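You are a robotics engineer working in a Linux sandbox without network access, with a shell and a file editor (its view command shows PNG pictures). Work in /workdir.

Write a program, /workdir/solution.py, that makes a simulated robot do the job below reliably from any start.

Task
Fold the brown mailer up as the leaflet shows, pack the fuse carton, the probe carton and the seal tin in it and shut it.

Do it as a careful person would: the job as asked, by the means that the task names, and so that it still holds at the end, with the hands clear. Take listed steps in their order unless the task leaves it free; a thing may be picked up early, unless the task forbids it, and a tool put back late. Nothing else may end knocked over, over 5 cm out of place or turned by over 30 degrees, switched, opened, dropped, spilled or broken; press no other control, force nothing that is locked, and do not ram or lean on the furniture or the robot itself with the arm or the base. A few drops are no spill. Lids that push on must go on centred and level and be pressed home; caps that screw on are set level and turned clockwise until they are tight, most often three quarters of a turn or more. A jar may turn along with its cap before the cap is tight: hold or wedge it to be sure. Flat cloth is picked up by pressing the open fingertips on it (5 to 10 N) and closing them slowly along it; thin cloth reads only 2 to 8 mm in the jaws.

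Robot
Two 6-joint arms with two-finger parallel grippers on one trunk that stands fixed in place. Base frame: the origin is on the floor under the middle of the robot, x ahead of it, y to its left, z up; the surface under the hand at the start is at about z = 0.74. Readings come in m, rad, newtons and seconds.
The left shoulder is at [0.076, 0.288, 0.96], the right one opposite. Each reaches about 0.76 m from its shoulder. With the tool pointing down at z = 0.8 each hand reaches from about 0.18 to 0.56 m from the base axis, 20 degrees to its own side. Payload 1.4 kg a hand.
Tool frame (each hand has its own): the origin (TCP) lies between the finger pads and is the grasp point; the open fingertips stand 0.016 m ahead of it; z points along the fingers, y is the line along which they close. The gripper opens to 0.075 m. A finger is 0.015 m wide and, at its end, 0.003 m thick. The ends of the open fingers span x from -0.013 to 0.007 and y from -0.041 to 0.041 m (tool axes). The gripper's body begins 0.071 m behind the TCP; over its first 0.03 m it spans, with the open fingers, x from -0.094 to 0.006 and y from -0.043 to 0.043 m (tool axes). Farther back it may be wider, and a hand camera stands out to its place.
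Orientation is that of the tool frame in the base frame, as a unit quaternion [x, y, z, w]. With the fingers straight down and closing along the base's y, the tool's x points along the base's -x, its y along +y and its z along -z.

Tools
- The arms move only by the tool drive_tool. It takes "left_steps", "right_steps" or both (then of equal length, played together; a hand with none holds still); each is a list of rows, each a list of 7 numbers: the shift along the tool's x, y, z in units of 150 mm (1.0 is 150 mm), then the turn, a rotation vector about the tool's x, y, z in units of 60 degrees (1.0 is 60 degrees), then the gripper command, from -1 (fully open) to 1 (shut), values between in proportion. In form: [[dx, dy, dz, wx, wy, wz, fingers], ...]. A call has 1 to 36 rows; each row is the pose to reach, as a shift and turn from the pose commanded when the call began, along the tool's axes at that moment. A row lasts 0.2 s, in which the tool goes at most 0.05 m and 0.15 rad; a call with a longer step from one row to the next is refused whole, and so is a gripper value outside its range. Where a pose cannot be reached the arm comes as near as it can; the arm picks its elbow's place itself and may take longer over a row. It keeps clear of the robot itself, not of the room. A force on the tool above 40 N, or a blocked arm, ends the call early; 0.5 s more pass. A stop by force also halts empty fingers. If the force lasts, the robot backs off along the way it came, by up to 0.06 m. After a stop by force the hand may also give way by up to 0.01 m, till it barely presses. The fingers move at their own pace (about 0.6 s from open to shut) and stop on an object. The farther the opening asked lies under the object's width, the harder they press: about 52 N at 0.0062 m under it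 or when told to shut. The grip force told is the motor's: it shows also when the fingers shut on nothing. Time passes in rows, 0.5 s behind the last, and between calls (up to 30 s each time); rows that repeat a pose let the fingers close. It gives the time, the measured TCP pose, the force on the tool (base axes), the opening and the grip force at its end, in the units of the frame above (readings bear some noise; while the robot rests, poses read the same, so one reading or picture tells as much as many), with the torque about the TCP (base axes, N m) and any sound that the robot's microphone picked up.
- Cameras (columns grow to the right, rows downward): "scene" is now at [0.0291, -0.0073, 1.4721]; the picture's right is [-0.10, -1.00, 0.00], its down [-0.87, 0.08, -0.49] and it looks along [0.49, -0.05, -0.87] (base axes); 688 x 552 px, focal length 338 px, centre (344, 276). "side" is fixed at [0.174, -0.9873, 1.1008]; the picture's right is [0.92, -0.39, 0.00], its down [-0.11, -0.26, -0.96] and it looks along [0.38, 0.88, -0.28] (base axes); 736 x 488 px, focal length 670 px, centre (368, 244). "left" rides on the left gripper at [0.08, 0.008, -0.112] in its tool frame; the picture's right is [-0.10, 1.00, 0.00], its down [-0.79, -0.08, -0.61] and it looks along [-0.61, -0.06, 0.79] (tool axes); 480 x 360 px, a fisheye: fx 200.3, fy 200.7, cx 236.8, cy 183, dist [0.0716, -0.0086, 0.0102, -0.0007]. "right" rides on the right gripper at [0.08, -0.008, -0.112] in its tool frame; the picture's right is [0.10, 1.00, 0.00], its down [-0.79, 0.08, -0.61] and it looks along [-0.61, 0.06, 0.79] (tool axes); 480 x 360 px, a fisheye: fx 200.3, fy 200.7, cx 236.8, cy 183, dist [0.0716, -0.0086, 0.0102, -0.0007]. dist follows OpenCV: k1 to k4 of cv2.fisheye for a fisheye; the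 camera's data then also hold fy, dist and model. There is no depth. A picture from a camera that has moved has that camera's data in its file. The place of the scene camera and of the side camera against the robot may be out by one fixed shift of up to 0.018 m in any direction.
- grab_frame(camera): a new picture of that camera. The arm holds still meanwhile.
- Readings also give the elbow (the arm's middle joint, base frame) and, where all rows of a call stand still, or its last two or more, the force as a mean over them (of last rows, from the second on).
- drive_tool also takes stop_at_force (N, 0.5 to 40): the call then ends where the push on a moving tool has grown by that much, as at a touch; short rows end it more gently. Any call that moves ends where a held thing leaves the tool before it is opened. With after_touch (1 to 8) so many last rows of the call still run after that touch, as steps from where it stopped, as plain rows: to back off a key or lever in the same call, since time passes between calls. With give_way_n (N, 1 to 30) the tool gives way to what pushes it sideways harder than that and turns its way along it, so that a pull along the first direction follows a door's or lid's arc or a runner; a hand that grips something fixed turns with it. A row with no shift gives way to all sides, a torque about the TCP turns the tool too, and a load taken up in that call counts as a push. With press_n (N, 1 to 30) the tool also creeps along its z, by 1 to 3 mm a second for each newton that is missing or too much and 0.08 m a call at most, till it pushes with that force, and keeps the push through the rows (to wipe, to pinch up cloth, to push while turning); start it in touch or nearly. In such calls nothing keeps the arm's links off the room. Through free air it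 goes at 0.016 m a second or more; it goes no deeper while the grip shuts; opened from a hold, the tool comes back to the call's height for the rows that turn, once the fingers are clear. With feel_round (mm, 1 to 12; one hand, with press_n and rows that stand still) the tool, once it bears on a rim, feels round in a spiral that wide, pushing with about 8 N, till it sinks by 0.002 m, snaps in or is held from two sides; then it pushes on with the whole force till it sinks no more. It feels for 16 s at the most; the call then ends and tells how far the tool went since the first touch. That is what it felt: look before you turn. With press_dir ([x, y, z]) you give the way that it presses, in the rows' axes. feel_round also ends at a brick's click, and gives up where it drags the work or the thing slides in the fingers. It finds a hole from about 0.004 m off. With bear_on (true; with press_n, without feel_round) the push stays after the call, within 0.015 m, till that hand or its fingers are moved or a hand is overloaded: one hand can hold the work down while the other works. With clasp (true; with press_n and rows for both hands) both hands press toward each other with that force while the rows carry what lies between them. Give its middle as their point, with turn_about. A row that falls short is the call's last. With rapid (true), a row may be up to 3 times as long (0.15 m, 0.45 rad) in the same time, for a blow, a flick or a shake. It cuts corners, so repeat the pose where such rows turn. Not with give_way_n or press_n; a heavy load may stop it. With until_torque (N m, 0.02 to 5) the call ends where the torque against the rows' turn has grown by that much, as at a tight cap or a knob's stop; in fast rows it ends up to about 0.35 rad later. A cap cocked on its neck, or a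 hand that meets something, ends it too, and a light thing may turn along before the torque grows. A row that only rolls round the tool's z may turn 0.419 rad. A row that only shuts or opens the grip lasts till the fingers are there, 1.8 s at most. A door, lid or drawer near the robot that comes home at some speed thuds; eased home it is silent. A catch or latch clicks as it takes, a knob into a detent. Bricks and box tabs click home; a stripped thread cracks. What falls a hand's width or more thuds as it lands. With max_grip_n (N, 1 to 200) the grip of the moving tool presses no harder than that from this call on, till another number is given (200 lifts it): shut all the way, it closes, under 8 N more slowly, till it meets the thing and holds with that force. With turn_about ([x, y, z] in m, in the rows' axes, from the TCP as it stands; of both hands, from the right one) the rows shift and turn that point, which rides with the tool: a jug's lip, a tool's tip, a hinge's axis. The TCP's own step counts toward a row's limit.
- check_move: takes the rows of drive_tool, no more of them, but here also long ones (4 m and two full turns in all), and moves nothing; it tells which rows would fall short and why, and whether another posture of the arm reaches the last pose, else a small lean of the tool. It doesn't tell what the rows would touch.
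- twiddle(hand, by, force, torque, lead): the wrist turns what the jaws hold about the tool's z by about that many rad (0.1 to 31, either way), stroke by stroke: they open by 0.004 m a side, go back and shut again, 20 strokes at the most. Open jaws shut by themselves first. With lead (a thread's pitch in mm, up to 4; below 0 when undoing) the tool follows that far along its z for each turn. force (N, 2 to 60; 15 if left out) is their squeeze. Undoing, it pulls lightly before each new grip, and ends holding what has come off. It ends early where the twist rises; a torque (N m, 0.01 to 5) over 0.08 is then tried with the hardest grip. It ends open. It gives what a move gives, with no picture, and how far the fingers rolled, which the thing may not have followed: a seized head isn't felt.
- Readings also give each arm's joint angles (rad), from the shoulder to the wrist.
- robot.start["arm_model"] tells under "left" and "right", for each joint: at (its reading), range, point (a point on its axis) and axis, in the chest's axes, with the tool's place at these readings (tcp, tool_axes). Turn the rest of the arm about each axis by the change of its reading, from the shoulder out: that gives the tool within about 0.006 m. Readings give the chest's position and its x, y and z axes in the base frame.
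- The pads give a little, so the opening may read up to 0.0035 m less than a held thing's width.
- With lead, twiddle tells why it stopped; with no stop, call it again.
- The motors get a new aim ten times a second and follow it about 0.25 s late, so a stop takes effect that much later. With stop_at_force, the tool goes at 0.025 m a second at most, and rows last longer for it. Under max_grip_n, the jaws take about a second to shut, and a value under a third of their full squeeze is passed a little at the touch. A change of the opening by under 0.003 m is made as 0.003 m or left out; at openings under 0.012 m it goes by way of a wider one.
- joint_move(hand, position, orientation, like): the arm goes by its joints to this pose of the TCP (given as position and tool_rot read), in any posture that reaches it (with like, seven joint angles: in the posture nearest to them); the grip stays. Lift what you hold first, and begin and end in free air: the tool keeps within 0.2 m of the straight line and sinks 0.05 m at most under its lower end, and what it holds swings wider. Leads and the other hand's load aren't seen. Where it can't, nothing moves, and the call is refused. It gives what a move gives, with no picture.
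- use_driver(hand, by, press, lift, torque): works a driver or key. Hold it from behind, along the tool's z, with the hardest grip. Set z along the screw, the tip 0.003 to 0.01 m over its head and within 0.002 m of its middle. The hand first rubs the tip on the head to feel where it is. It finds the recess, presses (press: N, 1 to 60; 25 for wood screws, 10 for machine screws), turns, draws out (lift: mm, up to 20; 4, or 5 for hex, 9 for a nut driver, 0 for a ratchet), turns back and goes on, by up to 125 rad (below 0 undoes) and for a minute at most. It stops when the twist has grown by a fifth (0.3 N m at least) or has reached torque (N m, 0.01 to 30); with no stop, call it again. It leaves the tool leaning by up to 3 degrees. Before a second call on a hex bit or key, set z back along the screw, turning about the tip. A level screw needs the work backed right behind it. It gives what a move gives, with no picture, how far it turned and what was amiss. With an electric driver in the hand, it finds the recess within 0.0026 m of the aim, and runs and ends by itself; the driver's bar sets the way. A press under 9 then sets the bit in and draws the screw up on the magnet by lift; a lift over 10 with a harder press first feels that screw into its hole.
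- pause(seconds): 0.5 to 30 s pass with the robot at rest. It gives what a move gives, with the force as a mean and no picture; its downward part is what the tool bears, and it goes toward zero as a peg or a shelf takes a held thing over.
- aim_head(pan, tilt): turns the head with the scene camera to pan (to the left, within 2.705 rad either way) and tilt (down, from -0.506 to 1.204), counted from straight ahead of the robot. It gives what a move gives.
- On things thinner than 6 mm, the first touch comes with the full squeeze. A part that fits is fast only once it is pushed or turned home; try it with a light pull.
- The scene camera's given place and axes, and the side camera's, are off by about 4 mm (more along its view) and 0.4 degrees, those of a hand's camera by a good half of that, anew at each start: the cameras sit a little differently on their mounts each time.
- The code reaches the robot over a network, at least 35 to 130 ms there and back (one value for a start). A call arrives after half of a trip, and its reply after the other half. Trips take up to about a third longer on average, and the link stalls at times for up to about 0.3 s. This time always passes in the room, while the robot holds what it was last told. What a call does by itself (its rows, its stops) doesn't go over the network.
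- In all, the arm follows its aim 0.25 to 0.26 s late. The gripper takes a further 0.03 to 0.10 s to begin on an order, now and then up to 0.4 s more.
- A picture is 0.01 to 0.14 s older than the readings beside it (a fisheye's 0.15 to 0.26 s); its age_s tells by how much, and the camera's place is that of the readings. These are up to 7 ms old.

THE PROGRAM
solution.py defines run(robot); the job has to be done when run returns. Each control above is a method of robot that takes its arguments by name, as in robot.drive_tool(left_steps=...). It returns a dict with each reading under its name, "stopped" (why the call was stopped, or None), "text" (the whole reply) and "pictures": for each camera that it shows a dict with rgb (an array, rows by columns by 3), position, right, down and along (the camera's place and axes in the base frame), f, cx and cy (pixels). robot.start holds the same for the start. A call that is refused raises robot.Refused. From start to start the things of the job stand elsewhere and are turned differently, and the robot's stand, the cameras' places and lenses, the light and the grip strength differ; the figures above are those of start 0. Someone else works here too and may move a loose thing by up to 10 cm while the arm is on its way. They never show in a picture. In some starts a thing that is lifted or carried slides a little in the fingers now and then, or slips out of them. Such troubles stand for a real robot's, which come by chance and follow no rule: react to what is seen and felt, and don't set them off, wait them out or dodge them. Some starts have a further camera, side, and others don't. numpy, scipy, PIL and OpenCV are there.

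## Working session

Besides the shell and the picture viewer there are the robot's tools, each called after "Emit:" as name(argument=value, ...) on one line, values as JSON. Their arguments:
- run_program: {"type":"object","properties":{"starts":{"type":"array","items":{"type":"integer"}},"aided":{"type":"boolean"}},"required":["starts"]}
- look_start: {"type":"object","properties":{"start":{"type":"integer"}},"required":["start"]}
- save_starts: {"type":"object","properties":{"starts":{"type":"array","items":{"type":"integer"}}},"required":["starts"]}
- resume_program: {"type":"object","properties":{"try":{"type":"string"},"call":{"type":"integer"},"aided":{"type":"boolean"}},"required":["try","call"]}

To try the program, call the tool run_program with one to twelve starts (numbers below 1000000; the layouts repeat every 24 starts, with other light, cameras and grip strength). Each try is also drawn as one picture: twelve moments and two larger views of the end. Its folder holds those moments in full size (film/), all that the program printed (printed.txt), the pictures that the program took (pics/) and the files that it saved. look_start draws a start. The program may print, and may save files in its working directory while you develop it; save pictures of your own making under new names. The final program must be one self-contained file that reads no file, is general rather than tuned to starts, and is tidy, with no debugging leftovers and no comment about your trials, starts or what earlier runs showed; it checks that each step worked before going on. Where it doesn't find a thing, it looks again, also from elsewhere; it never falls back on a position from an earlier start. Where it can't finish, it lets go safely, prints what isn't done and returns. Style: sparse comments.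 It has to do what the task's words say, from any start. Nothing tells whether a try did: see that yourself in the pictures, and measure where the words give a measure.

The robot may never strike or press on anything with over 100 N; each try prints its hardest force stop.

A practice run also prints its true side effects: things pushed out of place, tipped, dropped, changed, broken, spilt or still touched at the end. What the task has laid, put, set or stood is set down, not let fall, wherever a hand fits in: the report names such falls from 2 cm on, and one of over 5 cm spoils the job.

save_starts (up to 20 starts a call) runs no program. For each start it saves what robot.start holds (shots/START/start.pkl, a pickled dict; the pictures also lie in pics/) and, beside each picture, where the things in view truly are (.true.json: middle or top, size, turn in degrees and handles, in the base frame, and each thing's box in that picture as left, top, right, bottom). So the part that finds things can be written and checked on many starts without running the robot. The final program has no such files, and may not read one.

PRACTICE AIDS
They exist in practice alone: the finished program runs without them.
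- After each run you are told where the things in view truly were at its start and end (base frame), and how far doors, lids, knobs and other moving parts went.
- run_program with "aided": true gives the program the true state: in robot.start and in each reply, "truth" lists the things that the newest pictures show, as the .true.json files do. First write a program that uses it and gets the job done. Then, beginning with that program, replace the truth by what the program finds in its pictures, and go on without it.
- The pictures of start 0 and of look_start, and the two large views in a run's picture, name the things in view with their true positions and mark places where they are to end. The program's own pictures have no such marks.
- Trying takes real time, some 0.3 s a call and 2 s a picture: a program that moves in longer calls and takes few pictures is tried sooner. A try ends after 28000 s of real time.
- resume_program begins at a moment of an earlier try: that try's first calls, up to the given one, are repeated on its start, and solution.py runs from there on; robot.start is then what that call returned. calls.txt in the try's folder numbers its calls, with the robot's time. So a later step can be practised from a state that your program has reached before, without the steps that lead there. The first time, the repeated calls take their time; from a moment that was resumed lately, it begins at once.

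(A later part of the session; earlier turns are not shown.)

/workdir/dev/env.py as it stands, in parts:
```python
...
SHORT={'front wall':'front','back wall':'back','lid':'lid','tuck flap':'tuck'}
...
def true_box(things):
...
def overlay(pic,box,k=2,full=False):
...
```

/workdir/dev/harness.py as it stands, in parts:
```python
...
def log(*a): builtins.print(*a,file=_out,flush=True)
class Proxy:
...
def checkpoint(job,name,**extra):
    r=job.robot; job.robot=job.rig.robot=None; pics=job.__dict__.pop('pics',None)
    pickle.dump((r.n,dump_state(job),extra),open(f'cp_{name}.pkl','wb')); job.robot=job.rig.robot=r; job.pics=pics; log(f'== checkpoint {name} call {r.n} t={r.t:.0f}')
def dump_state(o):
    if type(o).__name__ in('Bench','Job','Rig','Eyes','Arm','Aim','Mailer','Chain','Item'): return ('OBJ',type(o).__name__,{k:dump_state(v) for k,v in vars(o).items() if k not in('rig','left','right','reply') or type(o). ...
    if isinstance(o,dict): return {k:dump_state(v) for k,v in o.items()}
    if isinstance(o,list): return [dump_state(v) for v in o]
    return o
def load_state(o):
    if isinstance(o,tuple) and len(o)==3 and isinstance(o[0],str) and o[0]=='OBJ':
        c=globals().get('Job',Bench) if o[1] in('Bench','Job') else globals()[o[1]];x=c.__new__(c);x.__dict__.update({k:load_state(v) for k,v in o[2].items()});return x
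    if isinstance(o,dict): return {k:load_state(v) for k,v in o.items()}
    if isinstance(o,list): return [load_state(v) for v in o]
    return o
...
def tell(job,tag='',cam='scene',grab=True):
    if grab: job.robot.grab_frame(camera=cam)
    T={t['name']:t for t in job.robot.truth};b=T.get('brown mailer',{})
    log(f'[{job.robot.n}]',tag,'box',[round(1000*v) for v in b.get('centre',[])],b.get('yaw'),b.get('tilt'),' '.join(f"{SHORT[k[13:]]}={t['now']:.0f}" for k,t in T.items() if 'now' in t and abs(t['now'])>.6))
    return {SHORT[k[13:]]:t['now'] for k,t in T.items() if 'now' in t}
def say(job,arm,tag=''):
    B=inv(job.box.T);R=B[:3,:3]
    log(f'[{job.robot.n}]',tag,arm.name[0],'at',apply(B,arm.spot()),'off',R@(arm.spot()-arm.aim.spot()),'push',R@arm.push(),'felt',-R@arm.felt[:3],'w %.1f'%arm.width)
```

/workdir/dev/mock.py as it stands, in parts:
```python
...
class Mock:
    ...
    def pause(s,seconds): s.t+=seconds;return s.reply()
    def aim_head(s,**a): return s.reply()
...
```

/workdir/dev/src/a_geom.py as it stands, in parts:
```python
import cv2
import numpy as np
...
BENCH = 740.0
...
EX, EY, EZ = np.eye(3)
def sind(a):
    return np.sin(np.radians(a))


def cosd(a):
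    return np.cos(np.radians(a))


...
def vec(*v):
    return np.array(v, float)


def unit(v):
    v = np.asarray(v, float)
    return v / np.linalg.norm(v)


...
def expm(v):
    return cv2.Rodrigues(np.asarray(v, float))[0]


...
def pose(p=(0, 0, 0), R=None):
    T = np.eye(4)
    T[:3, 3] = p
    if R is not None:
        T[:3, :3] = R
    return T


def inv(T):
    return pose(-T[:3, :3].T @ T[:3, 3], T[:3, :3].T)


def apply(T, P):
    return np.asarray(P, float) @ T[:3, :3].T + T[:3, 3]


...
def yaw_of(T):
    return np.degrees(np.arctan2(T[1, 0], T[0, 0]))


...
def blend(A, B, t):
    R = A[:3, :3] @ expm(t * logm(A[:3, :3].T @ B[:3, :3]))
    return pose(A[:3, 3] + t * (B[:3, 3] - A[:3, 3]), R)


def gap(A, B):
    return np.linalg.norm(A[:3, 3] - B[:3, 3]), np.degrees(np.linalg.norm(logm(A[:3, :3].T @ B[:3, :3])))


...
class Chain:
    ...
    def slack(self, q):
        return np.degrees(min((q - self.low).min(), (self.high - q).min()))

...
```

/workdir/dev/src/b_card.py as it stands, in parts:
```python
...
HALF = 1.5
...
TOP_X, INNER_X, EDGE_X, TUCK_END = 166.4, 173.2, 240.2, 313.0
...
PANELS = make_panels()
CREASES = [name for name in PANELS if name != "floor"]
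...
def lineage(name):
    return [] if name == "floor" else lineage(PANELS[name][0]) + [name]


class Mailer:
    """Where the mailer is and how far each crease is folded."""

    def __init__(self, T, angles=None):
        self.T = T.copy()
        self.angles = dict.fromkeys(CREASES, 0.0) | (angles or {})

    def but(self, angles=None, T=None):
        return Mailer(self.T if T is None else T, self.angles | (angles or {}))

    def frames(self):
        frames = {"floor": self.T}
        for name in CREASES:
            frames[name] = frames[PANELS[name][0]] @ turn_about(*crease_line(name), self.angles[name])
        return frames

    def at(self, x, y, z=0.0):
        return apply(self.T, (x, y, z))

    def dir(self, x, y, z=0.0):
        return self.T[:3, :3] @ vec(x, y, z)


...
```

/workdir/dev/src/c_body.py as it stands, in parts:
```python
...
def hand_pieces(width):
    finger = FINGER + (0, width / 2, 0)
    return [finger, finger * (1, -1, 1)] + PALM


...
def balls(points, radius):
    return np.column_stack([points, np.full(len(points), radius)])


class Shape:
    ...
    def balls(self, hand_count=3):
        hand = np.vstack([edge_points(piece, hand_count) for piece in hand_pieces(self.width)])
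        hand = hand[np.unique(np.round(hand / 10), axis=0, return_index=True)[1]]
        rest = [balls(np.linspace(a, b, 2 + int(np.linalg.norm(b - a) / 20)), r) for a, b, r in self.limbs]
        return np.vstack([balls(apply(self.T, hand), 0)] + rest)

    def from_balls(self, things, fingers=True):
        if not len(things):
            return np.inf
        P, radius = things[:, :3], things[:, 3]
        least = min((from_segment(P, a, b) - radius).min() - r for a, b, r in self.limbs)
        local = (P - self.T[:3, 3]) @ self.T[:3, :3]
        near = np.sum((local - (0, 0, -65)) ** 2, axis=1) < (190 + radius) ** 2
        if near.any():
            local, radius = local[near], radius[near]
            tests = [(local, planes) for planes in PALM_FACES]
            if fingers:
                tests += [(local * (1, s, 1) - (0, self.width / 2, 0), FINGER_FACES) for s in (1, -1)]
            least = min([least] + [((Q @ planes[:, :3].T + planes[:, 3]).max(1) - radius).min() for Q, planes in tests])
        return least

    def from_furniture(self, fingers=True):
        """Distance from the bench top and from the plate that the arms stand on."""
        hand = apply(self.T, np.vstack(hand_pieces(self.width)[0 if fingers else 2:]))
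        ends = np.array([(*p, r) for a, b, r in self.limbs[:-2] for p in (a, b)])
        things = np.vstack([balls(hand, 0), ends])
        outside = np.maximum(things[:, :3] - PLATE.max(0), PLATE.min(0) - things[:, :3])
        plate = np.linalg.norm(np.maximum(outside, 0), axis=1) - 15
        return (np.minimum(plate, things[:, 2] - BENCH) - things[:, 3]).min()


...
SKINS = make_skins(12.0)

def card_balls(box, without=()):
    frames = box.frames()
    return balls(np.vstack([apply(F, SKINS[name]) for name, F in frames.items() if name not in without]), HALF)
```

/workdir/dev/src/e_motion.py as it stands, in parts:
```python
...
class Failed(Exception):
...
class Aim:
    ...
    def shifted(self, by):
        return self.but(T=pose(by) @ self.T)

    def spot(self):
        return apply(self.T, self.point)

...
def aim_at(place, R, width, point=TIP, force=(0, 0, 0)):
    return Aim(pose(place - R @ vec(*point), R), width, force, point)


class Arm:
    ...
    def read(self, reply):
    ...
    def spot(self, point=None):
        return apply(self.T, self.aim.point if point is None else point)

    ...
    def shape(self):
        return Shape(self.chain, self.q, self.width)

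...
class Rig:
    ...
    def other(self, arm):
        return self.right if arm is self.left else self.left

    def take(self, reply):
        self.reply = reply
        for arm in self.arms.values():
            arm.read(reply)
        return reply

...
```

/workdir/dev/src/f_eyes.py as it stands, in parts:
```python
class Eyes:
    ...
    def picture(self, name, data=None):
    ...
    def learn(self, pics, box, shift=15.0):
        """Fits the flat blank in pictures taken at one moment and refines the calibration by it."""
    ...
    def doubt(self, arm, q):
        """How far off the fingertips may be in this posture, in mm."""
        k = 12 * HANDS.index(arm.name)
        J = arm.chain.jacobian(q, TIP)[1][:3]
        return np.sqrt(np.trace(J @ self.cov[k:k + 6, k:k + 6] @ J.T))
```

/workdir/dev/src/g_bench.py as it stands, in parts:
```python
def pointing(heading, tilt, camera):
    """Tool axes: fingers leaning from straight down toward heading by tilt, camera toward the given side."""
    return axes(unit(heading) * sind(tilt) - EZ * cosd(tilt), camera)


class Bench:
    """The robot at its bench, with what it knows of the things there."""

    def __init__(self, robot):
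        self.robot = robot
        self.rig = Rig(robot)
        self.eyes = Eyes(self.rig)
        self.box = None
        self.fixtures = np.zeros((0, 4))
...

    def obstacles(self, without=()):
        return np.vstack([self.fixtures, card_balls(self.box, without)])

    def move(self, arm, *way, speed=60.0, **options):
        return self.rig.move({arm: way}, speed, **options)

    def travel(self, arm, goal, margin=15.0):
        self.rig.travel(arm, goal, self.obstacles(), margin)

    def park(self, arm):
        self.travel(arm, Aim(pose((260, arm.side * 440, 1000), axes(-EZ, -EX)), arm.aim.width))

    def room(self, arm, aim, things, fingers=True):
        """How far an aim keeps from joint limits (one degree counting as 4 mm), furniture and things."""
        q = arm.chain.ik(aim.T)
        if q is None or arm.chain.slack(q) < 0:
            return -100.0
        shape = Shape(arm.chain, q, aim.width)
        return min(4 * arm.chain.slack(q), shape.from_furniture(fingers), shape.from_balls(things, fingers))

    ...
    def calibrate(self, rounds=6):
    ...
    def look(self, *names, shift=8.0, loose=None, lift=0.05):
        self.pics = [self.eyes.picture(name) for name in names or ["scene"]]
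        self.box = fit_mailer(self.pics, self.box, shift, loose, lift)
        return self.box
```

```bash
cat /workdir/runs/015*/out.txt | cut -c1-200
```

```text
   ![80] right hand out of reach, approached as far as the arm can: row 14 (row 14: the arm would meet the robot's body; short by 0.013 m and 0.035 rad)
[84] free box [389, 22, 741] -112.0 0 inner+=1 top+=13 outer+=42
   ![85] right hand out of reach, approached as far as the arm can: row 1 (row 1: the arm would meet the robot's body; short by 0.011 m and 0.035 rad)
[86]  r at [252.6   2.4  70.9] off [0. 0. 0.] push [-0.1  0.8 -0.9] felt [ 0.2  0.6 -1. ] w 0.0
[87] 90 box [389, 22, 741] -112.0 0 inner+=1 top+=13 outer+=42
[89] back box [389, 22, 741] -112.0 0 top+=12 outer+=42 inner+=1
[90]  r at [102.9  -6.1  59.1] off [ 0.5 -6.1  2.6] push [ 0.2  0.5 -1.2] felt [-0.6  0.2  1.2] w 0.0
[91] 90 box [389, 22, 741] -112.0 0 top+=12 outer+=86 inner+=1
[93] back box [389, 22, 741] -112.0 0 top+=12 outer+=43 inner+=1
[94]  r at [102.6  -6.6  59. ] off [ 0.2 -6.6  2.5] push [ 0.3  0.9 -0.7] felt [-1.5  0.2  0. ] w 0.0
[95] 90 box [389, 22, 741] -112.0 0 top+=12 outer+=86 inner+=1
[98] back box [389, 23, 741] -112.0 0 top+=12 outer+=47 inner+=1
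[99]  r at [66.6 -5.5 50.7] off [ 0.4 -5.5  4.5] push [-2.1  0.9 -3.5] felt [-1.7  0.8 -0.6] w 0.0
[100] 130 box [389, 23, 741] -112.0 0 top+=12 outer+=124 inner+=1
[102] back box [389, 23, 741] -112.0 0 top+=12 outer+=61 inner+=1
[103]  r at [66.4 -4.2 51.4] off [ 0.3 -4.2  5.1] push [-2.   0.7 -3.4] felt [-2.   0.4 -0.9] w 0.0
[104] 130 box [389, 23, 741] -112.0 0 top+=12 outer+=124 inner+=1
[107] back box [389, 23, 741] -112.0 0 outer+=72 top+=12 inner+=1
[108]  r at [53.8 -6.2 40.8] off [ 3.5 -6.2 12.4] push [-4.7  0.8 -8.6] felt [-5.  -0.1 -5. ] w 0.0
[109] 155 box [389, 23, 741] -112.0 0 top+=12 outer+=141 inner+=1
[111] back box [389, 23, 741] -112.0 0 outer+=78 top+=12 inner+=1
[112]  r at [53.6 -5.8 39.8] off [ 8.7 -5.8 24.9] push [ -8.5   0.7 -15.6] felt [-10.1   1.9 -12.6] w 0.0
[113] 170 box [389, 23, 741] -112.0 0 top+=12 outer+=142 inner+=1
[115] back box [389, 23, 741] -112.0 0 outer+=81 top+=12 inner+=1
[116]  r at [51.4 -4.7 41.4] off [ 8.1 -4.7 37.8] push [ -9.5   0.6 -19.7] felt [ -9.7   0.1 -16.8] w 0.0
[117] 182 box [389, 23, 741] -112.0 0 top+=12 outer+=142 inner+=1
[119] back box [389, 23, 741] -112.0 0 outer+=83 top+=12 inner+=1
[121] later box [389, 23, 741] -112.0 0 outer+=83 top+=12 inner+=1
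== checkpoint up call 121 t=306
```

```bash
cd /workdir/dev
python3 - <<'E'
s=open('src/c_body.py').read()
s=s.replace('''        hand = apply(self.T, np.vstack(hand_pieces(self.width)[0 if fingers else 2:]))
''','''        hand = np.vstack(hand_pieces(self.width))
        hand = apply(self.T, hand if fingers else hand[hand[:, 2] < 0])
''').replace("def from_balls(self, things, fingers=True):","def from_balls(self, things):").replace('''            if fingers:
                tests += [''','''            tests += [''').replace("def from_furniture(self, fingers=True):","def from_furniture(self, tips=True):").replace("hand if fingers else","hand if tips else")
s=s[:s.index('def card_balls')]+'''def card_balls(box, touched=(), lying=True):
    """The mailer as balls; panels that the hand may touch count as farther off than they are."""
    parts = [balls(apply(F, SKINS[name]), -14.0 if name in touched else HALF) for name, F in box.frames().items()]
    things = np.vstack(parts)
    return things if lying else things[things[:, 2] > BENCH + 6]
'''
open('src/c_body.py','w').write(s)
s=open('src/b_card.py').read()
s=s.replace('''class Mailer:''','''def offspring(name):
    return [other for other in CREASES if name in lineage(other)]


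class Mailer:''')
s=s.replace('''    def dir(self''','''    def on(self, panel, x, y, z=0.0):
        """Where a point of the flat blank is now."""
        return apply(self.frames()[panel], (x, y, z))

    def dir(self''')
open('src/b_card.py','w').write(s)
s=open('src/g_bench.py').read()
s=s.replace('''class Bench:''','''def fingertip(place, R, toward, width=0.0, force=(0, 0, 0)):
    """The aim that touches a place with the corner of the fingertips that leads toward a direction."""
    local = R.T @ toward
    point = vec(-2.5 + 8.5 * np.tanh(6 * local[0]), (width / 2 + 3) * np.tanh(6 * local[1]), 16)
    return aim_at(place, R, width, point, force)


def between(keys, count):
    spots = np.linspace(0, len(keys) - 1, count)
    legs = np.minimum(spots.astype(int), max(len(keys) - 2, 0))
    keys = [pose(R=R) for R in list(keys) + [keys[-1]]]
    return [blend(keys[i], keys[i + 1], t - i)[:3, :3] for i, t in zip(legs, spots)]


class Bench:''')
s=s.replace('''    def obstacles(self, without=()):
        return np.vstack([self.fixtures, card_balls(self.box, without)])
''','''    def obstacles(self):
        return np.vstack([self.fixtures, card_balls(self.box)])

    def around(self, arm, *boxes, touched=()):
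        """All that stands up from the bench and is in an arm's way."""
        partner = self.rig.other(arm).shape().balls() + (0, 0, 0, 8)
        return np.vstack([self.fixtures, partner] + [card_balls(box, touched, False) for box in boxes or [self.box]])
''')
s=s.replace("def room(self, arm, aim, things, fingers=True):","def room(self, arm, aim, things):")
s=s.replace("return min(4 * arm.chain.slack(q), shape.from_furniture(fingers), shape.from_balls(things, fingers))",'''return min(3 * arm.chain.slack(q), shape.from_furniture(tips=False), shape.from_balls(things))

    def stroke(self, arm, stations, keys, want=13.0, freedom=(1, 1, 1)):
        """Aims through the stations, each a way to place the hand and the things around it then.

        The hand turns through the key axes, which are bent as far as it takes to get room."""
        def aims(bends):
            turned = [R @ expm(np.radians(b)) for R, b in zip(keys, bends)]
            return [place(R) for (place, _), R in zip(stations, between(turned, len(stations)))]

        def score(bends, bar):
            cost, least = 0.04 * np.linalg.norm(bends), want
            for aim, (_, things) in zip(aims(bends), stations):
                least = min(least, self.room(arm, aim, things))
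                if least - cost <= bar:
                    break
            return least - cost, least

        rng, bends = np.random.default_rng(1), np.zeros((len(keys), 3))
        best, least = score(bends, -np.inf)
        for size in np.geomspace(20, 3, 200):
            if least >= want:
                break
            trial = bends + size * vec(*freedom) * rng.standard_normal(bends.shape) * (rng.random((len(keys), 1)) < 0.7)
            result = score(trial, best)
            if result[0] > best:
                (best, least), bends = result, trial
        self.last_room = least, np.linalg.norm(bends)
        if least < 0:
            raise Failed(f"the {arm.name} hand has no room")
        return aims(bends)''').replace("(one degree counting as 4 mm)","(a degree counts as 3 mm)")
open('src/g_bench.py','w').write(s)
E
cat > src/h_fold.py <<'E'


LIMIT = 140.0


class Folder(Bench):
    """The ways of holding, lifting and folding the card.

    A stance gives the hand's heading, its lean from the vertical and the side of its camera, in the mailer's
    frame; mirror is -1 where the mailer's left and right are to be swapped."""

    def axes(self, mirror, *stances):
        def way(angle):
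            return self.box.dir(mirror * cosd(angle), sind(angle))

        return [pointing(way(heading), lean, way(camera)) for heading, lean, camera in stances]

    def approach(self, arm, aim, back):
        self.travel(arm, aim.but(force=(0, 0, 0)).shifted(back))
        self.move(arm, aim.but(force=(0, 0, 0)).shifted(3 * unit(back)), speed=50)

    def withdraw(self, arm, by=None):
        aim = arm.aim.but(force=(0, 0, 0))
        self.move(arm, aim, aim.shifted(-35 * aim.T[:3, 2] if by is None else by), speed=80)

    def hold(self, arm, x, y, keys, force, *later):
        """Presses the card onto the bench at a place, clear of the mailer's later shapes."""
        place = self.box.at(x, y, 2 * HALF)
        aim, = self.stroke(arm, [(lambda R: fingertip(place, R, -EZ), self.around(arm, self.box, *later))], keys)
        self.approach(arm, aim, 30 * unit(EZ - aim.T[:3, 2]))
        self.move(arm, aim, aim.but(force=-force * EZ), speed=40)

    def finger(self, place, R, inward, width, force=(0, 0, 0)):
        """The aim that puts the inner edge of the open gripper's outer fingertip at a place."""
        return aim_at(place, R, width, (-2.5, -np.sign(R[:, 1] @ inward) * width / 2, 16), force)

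    def pry(self, arm, panel, edge, angles, push, keys):
        """Lifts a lying panel by friction: a fingertip bears on its edge and takes it up until its creases give."""
        holder, flat = self.rig.other(arm), self.box
        inward = -flat.dir(*PANELS[panel][2])
        stations = []
        for t in np.linspace(0, 1, 9) ** 1.5:
            box = flat.but({k: flat.angles[k] + t * (a - flat.angles[k]) for k, a in angles.items()})
            F = box.frames()[panel]
            force = push * (-F[:3, :3] @ vec(*PANELS[panel][2], 0) + 0.33 * min(1, 2.5 * t) * F[:3, 2])
            stations.append((partial(self.finger, apply(F, (*edge, 0.5)), inward=inward, width=30, force=force),
                             self.around(arm, box, touched=list(angles))))
        way = self.stroke(arm, stations, keys, freedom=(0.3, 0.3, 0.3))
        first = way[0].but(force=(0, 0, 0)).shifted(-5 * inward)
        self.approach(arm, first, 25 * EZ)
        self.move(arm, first.but(force=-2 * EZ), speed=20)
        held = holder.aim

        def against(aims):
            return [held.but(force=held.force - 0.7 * aim.force * (1, 1, 0)) for aim in aims]

        contact = [way[0].but(force=way[0].force - 2 * EZ)]
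        self.rig.move({arm: contact, holder: against(contact)}, speed=12)
        self.note("pry in", arm)
        self.rig.move({arm: way, holder: against(way)}, speed=25)
        self.note("pry up", arm)
        off = [way[-1].but(force=(0, 0, 0)).shifted(-12 * unit(way[-1].force))]
        self.rig.move({arm: off, holder: [held]}, speed=50)
        self.box = flat.but({k: max(flat.angles[k], a / 2 if a > 17 else 0) for k, a in angles.items()})

    def sweep_way(self, arm, crease, panel, spot, angles, keys, bent=None):
        """Aims for the shut fingertips that push a panel round its crease through the given angles."""
        stations = []
        for a in angles:
            box = self.box.but({crease: a} | (bent or {}))
            F = box.frames()[panel]
            stations.append((partial(fingertip, apply(F, (*spot, 0)), toward=F[:3, 2]),
                             self.around(arm, box, touched=offspring(crease))))
        return self.stroke(arm, stations, keys)

    def crease(self, arm, crease, panel, spot, keys, dwell, end=LIMIT, bent=None, firm=1.5):
        """Folds a panel as far as it goes and keeps it there, so that it springs back to about upright."""
        angles = np.linspace(self.box.angles[crease] - 6, end, 12)
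        way = self.sweep_way(arm, crease, panel, spot, angles, keys, bent)
        out = unit(way[0].spot() - way[1].spot()) - way[0].T[:3, 2]
        self.approach(arm, way[0], 22 * unit(out * (1, 1, 0) + max(out[2], 0) * EZ))
        normal = self.box.but({crease: end}).frames()[panel][:3, 2]
        self.move(arm, *way, way[-1].but(force=firm * normal), speed=60)
        self.note("creased", arm)
        for seconds in np.diff(np.linspace(0, dwell, 1 + int(np.ceil(dwell / 30)))):
            self.rig.take(self.robot.pause(seconds=float(seconds)))
        rest = end / 2 + 0.3 * min(dwell, 40)
        self.move(arm, *[aim for aim, a in zip(way, angles) if a > rest - 22][::-1], speed=80)
        self.box = self.box.but({crease: rest})
        self.withdraw(arm)

    def note(self, *words):
        pass
E
sed -i 's/^import cv2/from functools import partial\n\nimport cv2/' src/a_geom.py
cat >> harness.py <<'E'
def _note(job,tag,arm=None,cam=None):
    if arm: say(job,arm,tag); say(job,job.rig.other(arm),'   ')
    tell(job,tag,cam or (arm.name if arm else 'scene'))
Folder.note=_note
_stroke=Bench.stroke
def stance_of(job,R,mirror=1):
    z,x=job.box.T[:3,:3].T@R[:,2],job.box.T[:3,:3].T@R[:,0];c=x-z*x[2]/z[2]
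    return tuple(int(round(v)) for v in(np.degrees(np.arctan2(z[1],mirror*z[0])),np.degrees(np.arccos(-z[2])),np.degrees(np.arctan2(c[1],mirror*c[0]))))
def _logged_stroke(job,arm,stations,keys,*a,**k):
    try: return _stroke(job,arm,stations,keys,*a,**k)
    finally:
        if job.last_room[1]>0:
            log('   stroke',arm.name,'room %.0f bend %.0f'%job.last_room,[stance_of(job,R) for R in keys])
            if os.environ.get('SEARCH'): search(job,arm,stations,keys)
def search(job,arm,stations,keys):
    rng=np.random.default_rng(0);idx=np.linspace(0,len(stations)-1,len(keys)).round().astype(int);found=[]
    def rooms(ks): return [job.room(arm,p(R),th) for (p,th),R in zip(stations,between(ks,len(stations)))]
    log('      nominal',np.array(rooms(keys)))
    for i,R0 in zip(idx,keys):
        c=[]
        for _ in range(1500):
            R=job.axes(1,(rng.uniform(-180,180),75*rng.random()**.7,rng.uniform(-180,180)))[0];r=job.room(arm,stations[i][0](R),stations[i][1])
            c.append((min(r,16)-.03*gap(pose(R=R),pose(R=R0))[1],round(r),stance_of(job,R)))
        log('      key',i,[x[1:] for x in sorted(c,reverse=True)[:4]])
Bench.stroke=_logged_stroke
def compare(job,tag=''):
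    T={t['name']:t for t in job.robot.truth};tr={SHORT[k[13:]]:t['now'] for k,t in T.items() if 'now' in t};b=job.box
    log(f'[{job.robot.n}] fit {tag} m={b.match:.2f} n={sum(b.seen.values()):.0f}',b.T[:3,3],'%.1f'%yaw_of(b.T),'| true',[round(1000*v) for v in T.get('brown mailer',{}).get('centre',[])],T.get('brown mailer',{}).get('yaw'),' '.join(f'{k}={b.angles[k]:.0f}~{b.doubt[k]:.0f}({tr.get(k,np.nan):.0f})' for k in b.doubt))
    for p in job.pics: cv2.imwrite(f'fit_{job.robot.n}_{p.name}.png',overlay(p,b,2 if p.name!='scene' else 2)[...,::-1])
_look=Bench.look
def _logged_look(job,*a,**k):
    b=_look(job,*a,**k)
    if job.robot.truth: compare(job)
    return b
Bench.look=_logged_look
E
sed -i "s/('Bench','Job'/('Bench','Folder','Job'/g; s/globals().get('Job',Bench)/globals().get('Job',Folder)/" harness.py
cat > ../solution.py <<'E'
exec(open('/workdir/dev/harness.py').read())
def run(robot):
    robot=Proxy(robot); job=Folder(robot); rig=job.rig; st=robot.start; L,R=rig.left,rig.right
    job.fixtures=balls([(x,y,z) for x in range(680,900,40) for y in range(-600,-100,40) for z in range(740,1000,40)],20)
    job.box=true_box(robot.truth)
    job.box=job.eyes.learn([job.eyes.picture(c,st['pictures'][c]) for c in('scene','left','right')],job.box) or job.box
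    job.calibrate(); rig.take(robot.aim_head(pan=0,tilt=1.1))
    for a in rig.arms.values(): job.park(a)
    job.look()
    job.hold(R,0,0,job.axes(1,(70,35,180)),6)
    d=vec(375,-10,740)-job.box.T[:3,3]; job.move(R,R.aim.shifted(d).but(force=R.aim.force+2*unit(d)),speed=60); job.withdraw(R); job.box.T[:3,3]+=d
    job.look(); checkpoint(job,'cal')
    job.hold(R,0,20,job.axes(1,(80,50,180)),14)
    job.pry(L,'tuck',(0,TUCK_END),dict(back=13,lid=21,tuck=9),4,job.axes(1,(-90,10,180),(-90,0,180)))
    job.withdraw(L,job.box.dir(0,40,0)); job.look('scene','left',loose=dict(back=5,lid=8,tuck=5)); checkpoint(job,'pried')
    B=job.box; inward=B.dir(0,-1); Rm,=job.axes(1,(-90,50,180)); e=apply(inv(B.T),B.on('tuck',0,TUCK_END))
    f=lambda y,z: job.finger(B.at(0,y,z),Rm,inward,40)
    job.approach(L,f(e[1]+8,5),B.dir(0,10,25)); job.move(L,f(e[1]+6,4.5),f(e[1]-12,4.5),speed=25)
    job.move(L,*[job.finger(B.but(dict(back=a,lid=B.angles['lid']+min(a,12)/2)).on('tuck',0,TUCK_END-16),Rm,inward,40) for a in (3,8,15,25,35,45,55,65,75)],speed=70); job.note('75',L)
    job.move(L,*[job.finger(B.but(dict(back=a)).on('tuck',0,TUCK_END-16),Rm,inward,40) for a in (65,55,45,35,27)],speed=90)
    job.box=B.but(dict(back=36)); job.withdraw(L,B.dir(0,40,20)); job.look('scene','left',loose=dict(back=8,lid=5,tuck=5))
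    job.withdraw(R); job.hold(R,0,-52,job.axes(1,(90,63,180)),12,job.box.but(dict(back=140)))
    job.crease(L,'back','lid',(0,200),job.axes(1,(-90,65,180),(-90,45,180),(-70,20,180)),30,firm=1,bent=dict(lid=job.box.angles['lid']+5))
    job.withdraw(R); job.park(L); job.park(R); job.look('scene',loose=dict(back=8,lid=5,tuck=5)); checkpoint(job,'back')
E
SEARCH=1 DOG=200 timeout 220 python3 mock.py 23 | cut -c1-200 | grep -v " at \[" | tail -32
```

```text
[34] fit  m=1.00 n=177 [423.1  52.3 740. ] 1.7 | true [431, 51, 741] 2.0 
[40] fit  m=1.00 n=134 [374.1  -9.6 740. ] 1.7 | true [431, 51, 741] 2.0 
== checkpoint cal call 40 t=75
[48] pry in box [431, 51, 741] 2.0 0 
[50] pry up box [431, 51, 741] 2.0 0 
[54] fit  m=1.00 n=295 [373.8  -9.1 740. ] 1.8 | true [431, 51, 741] 2.0 back=-0~1(-0) lid=11~1(-0) tuck=-1~1(-0)
== checkpoint pried call 54 t=97
[59] 75 box [431, 51, 741] 2.0 0 
[63] fit  m=0.99 n=317 [373.3  -9.  740. ] 1.8 | true [431, 51, 741] 2.0 back=37~0(-0) lid=10~0(-0) tuck=-1~1(-0)
   stroke right room 12 bend 14 [(90, 63, 180)]
      nominal [7.3]
      key 0 [(3, (73, 65, 173)), (2, (80, 57, 146)), (2, (68, 66, 157)), (-1, (97, 63, -147))]
   stroke left room 13 bend 30 [(-90, 65, 180), (-90, 45, 180), (-70, 20, 180)]
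      nominal [11.7 15.8 15.9 15.9 16.  16.  16.  16.  15.9 15.7 15.3 15. ]
      key 0 [(17, (-84, 72, -140)), (16, (-89, 75, -166)), (16, (-81, 72, -171)), (16, (-77, 75, -175))]
      key 6 [(16, (-102, 53, 164)), (16, (-92, 29, 176)), (16, (-69, 51, 172)), (16, (-103, 57, 161))]
      key 11 [(17, (-49, 26, -173)), (17, (-48, 28, -174)), (17, (-24, 18, -174)), (16, (-18, 12, 176))]
[71] creased box [431, 51, 741] 2.0 0 
[78] fit  m=1.00 n=138 [373.1  -9.8 740. ] 1.8 | true [431, 51, 741] 2.0 back=78~1(-0) lid=12~2(-0) tuck=-1~1(-0)
== checkpoint back call 78 t=178
 cpu 14.361817121505737
```

Emit:
resume_program(try="011_start23", call=0, aided=true)

```text
refused: call: 1 to 150 in that try
```

```bash
cd /workdir; ls runs | tail -2; cat runs/016*/out.txt | cut -c1-200
```

```text
014_start10
015_start10cat: 'runs/016*/out.txt': No such file or directory
```

```bash
cd /workdir; ls -la . dev dev/src runs; wc -l dev/src/*.py; cat solution.py
```

```text
.:
total 40
drwxr-xr-x  7 agent agent 4096 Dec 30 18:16 .
drwxr-xr-x 22 root  root  4096 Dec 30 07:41 ..
drwxr-xr-x  4 agent agent 4096 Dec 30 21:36 dev
drwxr-xr-x  2 agent agent 4096 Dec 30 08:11 pics
drwxr-xr-x 17 agent agent 4096 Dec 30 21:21 runs
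drwxr-xr-x 26 agent agent 4096 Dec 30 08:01 shots
-rw-r--r--  1 agent agent 2102 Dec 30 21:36 solution.py
drwxr-xr-x  3 agent agent 4096 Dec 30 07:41 start0

dev:
total 88
drwxr-xr-x 4 agent agent 4096 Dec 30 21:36 .
drwxr-xr-x 7 agent agent 4096 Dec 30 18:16 ..
drwxr-xr-x 2 agent agent 4096 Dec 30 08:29 __pycache__
-rw-r--r-- 1 agent agent 2845 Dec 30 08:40 env.py
-rw-r--r-- 1 agent agent 1712 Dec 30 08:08 geo.py
-rw-r--r-- 1 agent agent 5560 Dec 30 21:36 harness.py
-rw-r--r-- 1 agent agent  681 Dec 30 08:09 kin.py
-rw-r--r-- 1 agent agent 5861 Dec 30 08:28 lib0.py
-rw-r--r-- 1 agent agent 2529 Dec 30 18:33 mock.py
-rw-r--r-- 1 agent agent  922 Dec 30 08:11 mont.py
drwxr-xr-x 2 agent agent 4096 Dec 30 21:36 src
-rw-r--r-- 1 agent agent 1706 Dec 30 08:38 stiff.py
-rw-r--r-- 1 agent agent 1348 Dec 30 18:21 t_cal.py
-rw-r--r-- 1 agent agent 2077 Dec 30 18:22 t_cal2.py
-rw-r--r-- 1 agent agent 1753 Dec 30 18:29 t_cal3.py
-rw-r--r-- 1 agent agent 1671 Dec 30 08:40 t_fit.py
-rw-r--r-- 1 agent agent 1151 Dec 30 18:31 t_lag.py
-rw-r--r-- 1 agent agent 1086 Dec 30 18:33 t_learn.py
-rw-r--r-- 1 agent agent  942 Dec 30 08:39 t_outline.py
-rw-r--r-- 1 agent agent  871 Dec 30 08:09 table.py

dev/src:
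total 72
drwxr-xr-x 2 agent agent  4096 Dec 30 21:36 .
drwxr-xr-x 4 agent agent  4096 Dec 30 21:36 ..
-rw-r--r-- 1 agent agent  5297 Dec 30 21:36 a_geom.py
-rw-r--r-- 1 agent agent  4094 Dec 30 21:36 b_card.py
-rw-r--r-- 1 agent agent  5257 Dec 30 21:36 c_body.py
-rw-r--r-- 1 agent agent  9510 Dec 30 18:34 d_vision.py
-rw-r--r-- 1 agent agent 11659 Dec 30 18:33 e_motion.py
-rw-r--r-- 1 agent agent  2972 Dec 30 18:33 f_eyes.py
-rw-r--r-- 1 agent agent  5830 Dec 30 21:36 g_bench.py
-rw-r--r-- 1 agent agent  4865 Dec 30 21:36 h_fold.py

runs:
total 68
drwxr-xr-x 17 agent agent 4096 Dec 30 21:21 .
drwxr-xr-x  7 agent agent 4096 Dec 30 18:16 ..
drwxr-xr-x  4 agent agent 4096 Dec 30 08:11 003_start10
drwxr-xr-x  4 agent agent 4096 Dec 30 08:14 004_start10
drwxr-xr-x  4 agent agent 4096 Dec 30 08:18 005_start10
drwxr-xr-x  4 agent agent 4096 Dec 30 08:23 006_start23
drwxr-xr-x  4 agent agent 4096 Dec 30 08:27 007_start23
drwxr-xr-x  4 agent agent 4096 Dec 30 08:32 008_start23
drwxr-xr-x  4 agent agent 4096 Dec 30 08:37 009_start10
drwxr-xr-x  4 agent agent 4096 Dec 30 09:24 010_start10
drwxr-xr-x  4 agent agent 4096 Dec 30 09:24 010_start23
drwxr-xr-x  4 agent agent 4096 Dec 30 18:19 011_start10
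drwxr-xr-x  4 agent agent 4096 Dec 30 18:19 011_start23
drwxr-xr-x  4 agent agent 4096 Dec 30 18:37 012_start10
drwxr-xr-x  4 agent agent 4096 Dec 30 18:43 013_start10
drwxr-xr-x  4 agent agent 4096 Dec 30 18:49 014_start10
drwxr-xr-x  4 agent agent 4096 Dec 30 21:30 015_start10
  175 dev/src/a_geom.py
  105 dev/src/b_card.py
  123 dev/src/c_body.py
  191 dev/src/d_vision.py
  275 dev/src/e_motion.py
   61 dev/src/f_eyes.py
  124 dev/src/g_bench.py
   93 dev/src/h_fold.py
 1147 total
exec(open('/workdir/dev/harness.py').read())
def run(robot):
    robot=Proxy(robot); job=Folder(robot); rig=job.rig; st=robot.start; L,R=rig.left,rig.right
    job.fixtures=balls([(x,y,z) for x in range(680,900,40) for y in range(-600,-100,40) for z in range(740,1000,40)],20)
    job.box=true_box(robot.truth)
    job.box=job.eyes.learn([job.eyes.picture(c,st['pictures'][c]) for c in('scene','left','right')],job.box) or job.box
    job.calibrate(); rig.take(robot.aim_head(pan=0,tilt=1.1))
    for a in rig.arms.values(): job.park(a)
    job.look()
    job.hold(R,0,0,job.axes(1,(70,35,180)),6)
    d=vec(375,-10,740)-job.box.T[:3,3]; job.move(R,R.aim.shifted(d).but(force=R.aim.force+2*unit(d)),speed=60); job.withdraw(R); job.box.T[:3,3]+=d
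    job.look(); checkpoint(job,'cal')
    job.hold(R,0,20,job.axes(1,(80,50,180)),14)
    job.pry(L,'tuck',(0,TUCK_END),dict(back=13,lid=21,tuck=9),4,job.axes(1,(-90,10,180),(-90,0,180)))
    job.withdraw(L,job.box.dir(0,40,0)); job.look('scene','left',loose=dict(back=5,lid=8,tuck=5)); checkpoint(job,'pried')
    B=job.box; inward=B.dir(0,-1); Rm,=job.axes(1,(-90,50,180)); e=apply(inv(B.T),B.on('tuck',0,TUCK_END))
    f=lambda y,z: job.finger(B.at(0,y,z),Rm,inward,40)
    job.approach(L,f(e[1]+8,5),B.dir(0,10,25)); job.move(L,f(e[1]+6,4.5),f(e[1]-12,4.5),speed=25)
    job.move(L,*[job.finger(B.but(dict(back=a,lid=B.angles['lid']+min(a,12)/2)).on('tuck',0,TUCK_END-16),Rm,inward,40) for a in (3,8,15,25,35,45,55,65,75)],speed=70); job.note('75',L)
    job.move(L,*[job.finger(B.but(dict(back=a)).on('tuck',0,TUCK_END-16),Rm,inward,40) for a in (65,55,45,35,27)],speed=90)
    job.box=B.but(dict(back=36)); job.withdraw(L,B.dir(0,40,20)); job.look('scene','left',loose=dict(back=8,lid=5,tuck=5))
    job.withdraw(R); job.hold(R,0,-52,job.axes(1,(90,63,180)),12,job.box.but(dict(back=140)))
    job.crease(L,'back','lid',(0,200),job.axes(1,(-90,65,180),(-90,45,180),(-70,20,180)),30,firm=1,bent=dict(lid=job.box.angles['lid']+5))
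    job.withdraw(R); job.park(L); job.park(R); job.look('scene',loose=dict(back=8,lid=5,tuck=5)); checkpoint(job,'back')
```

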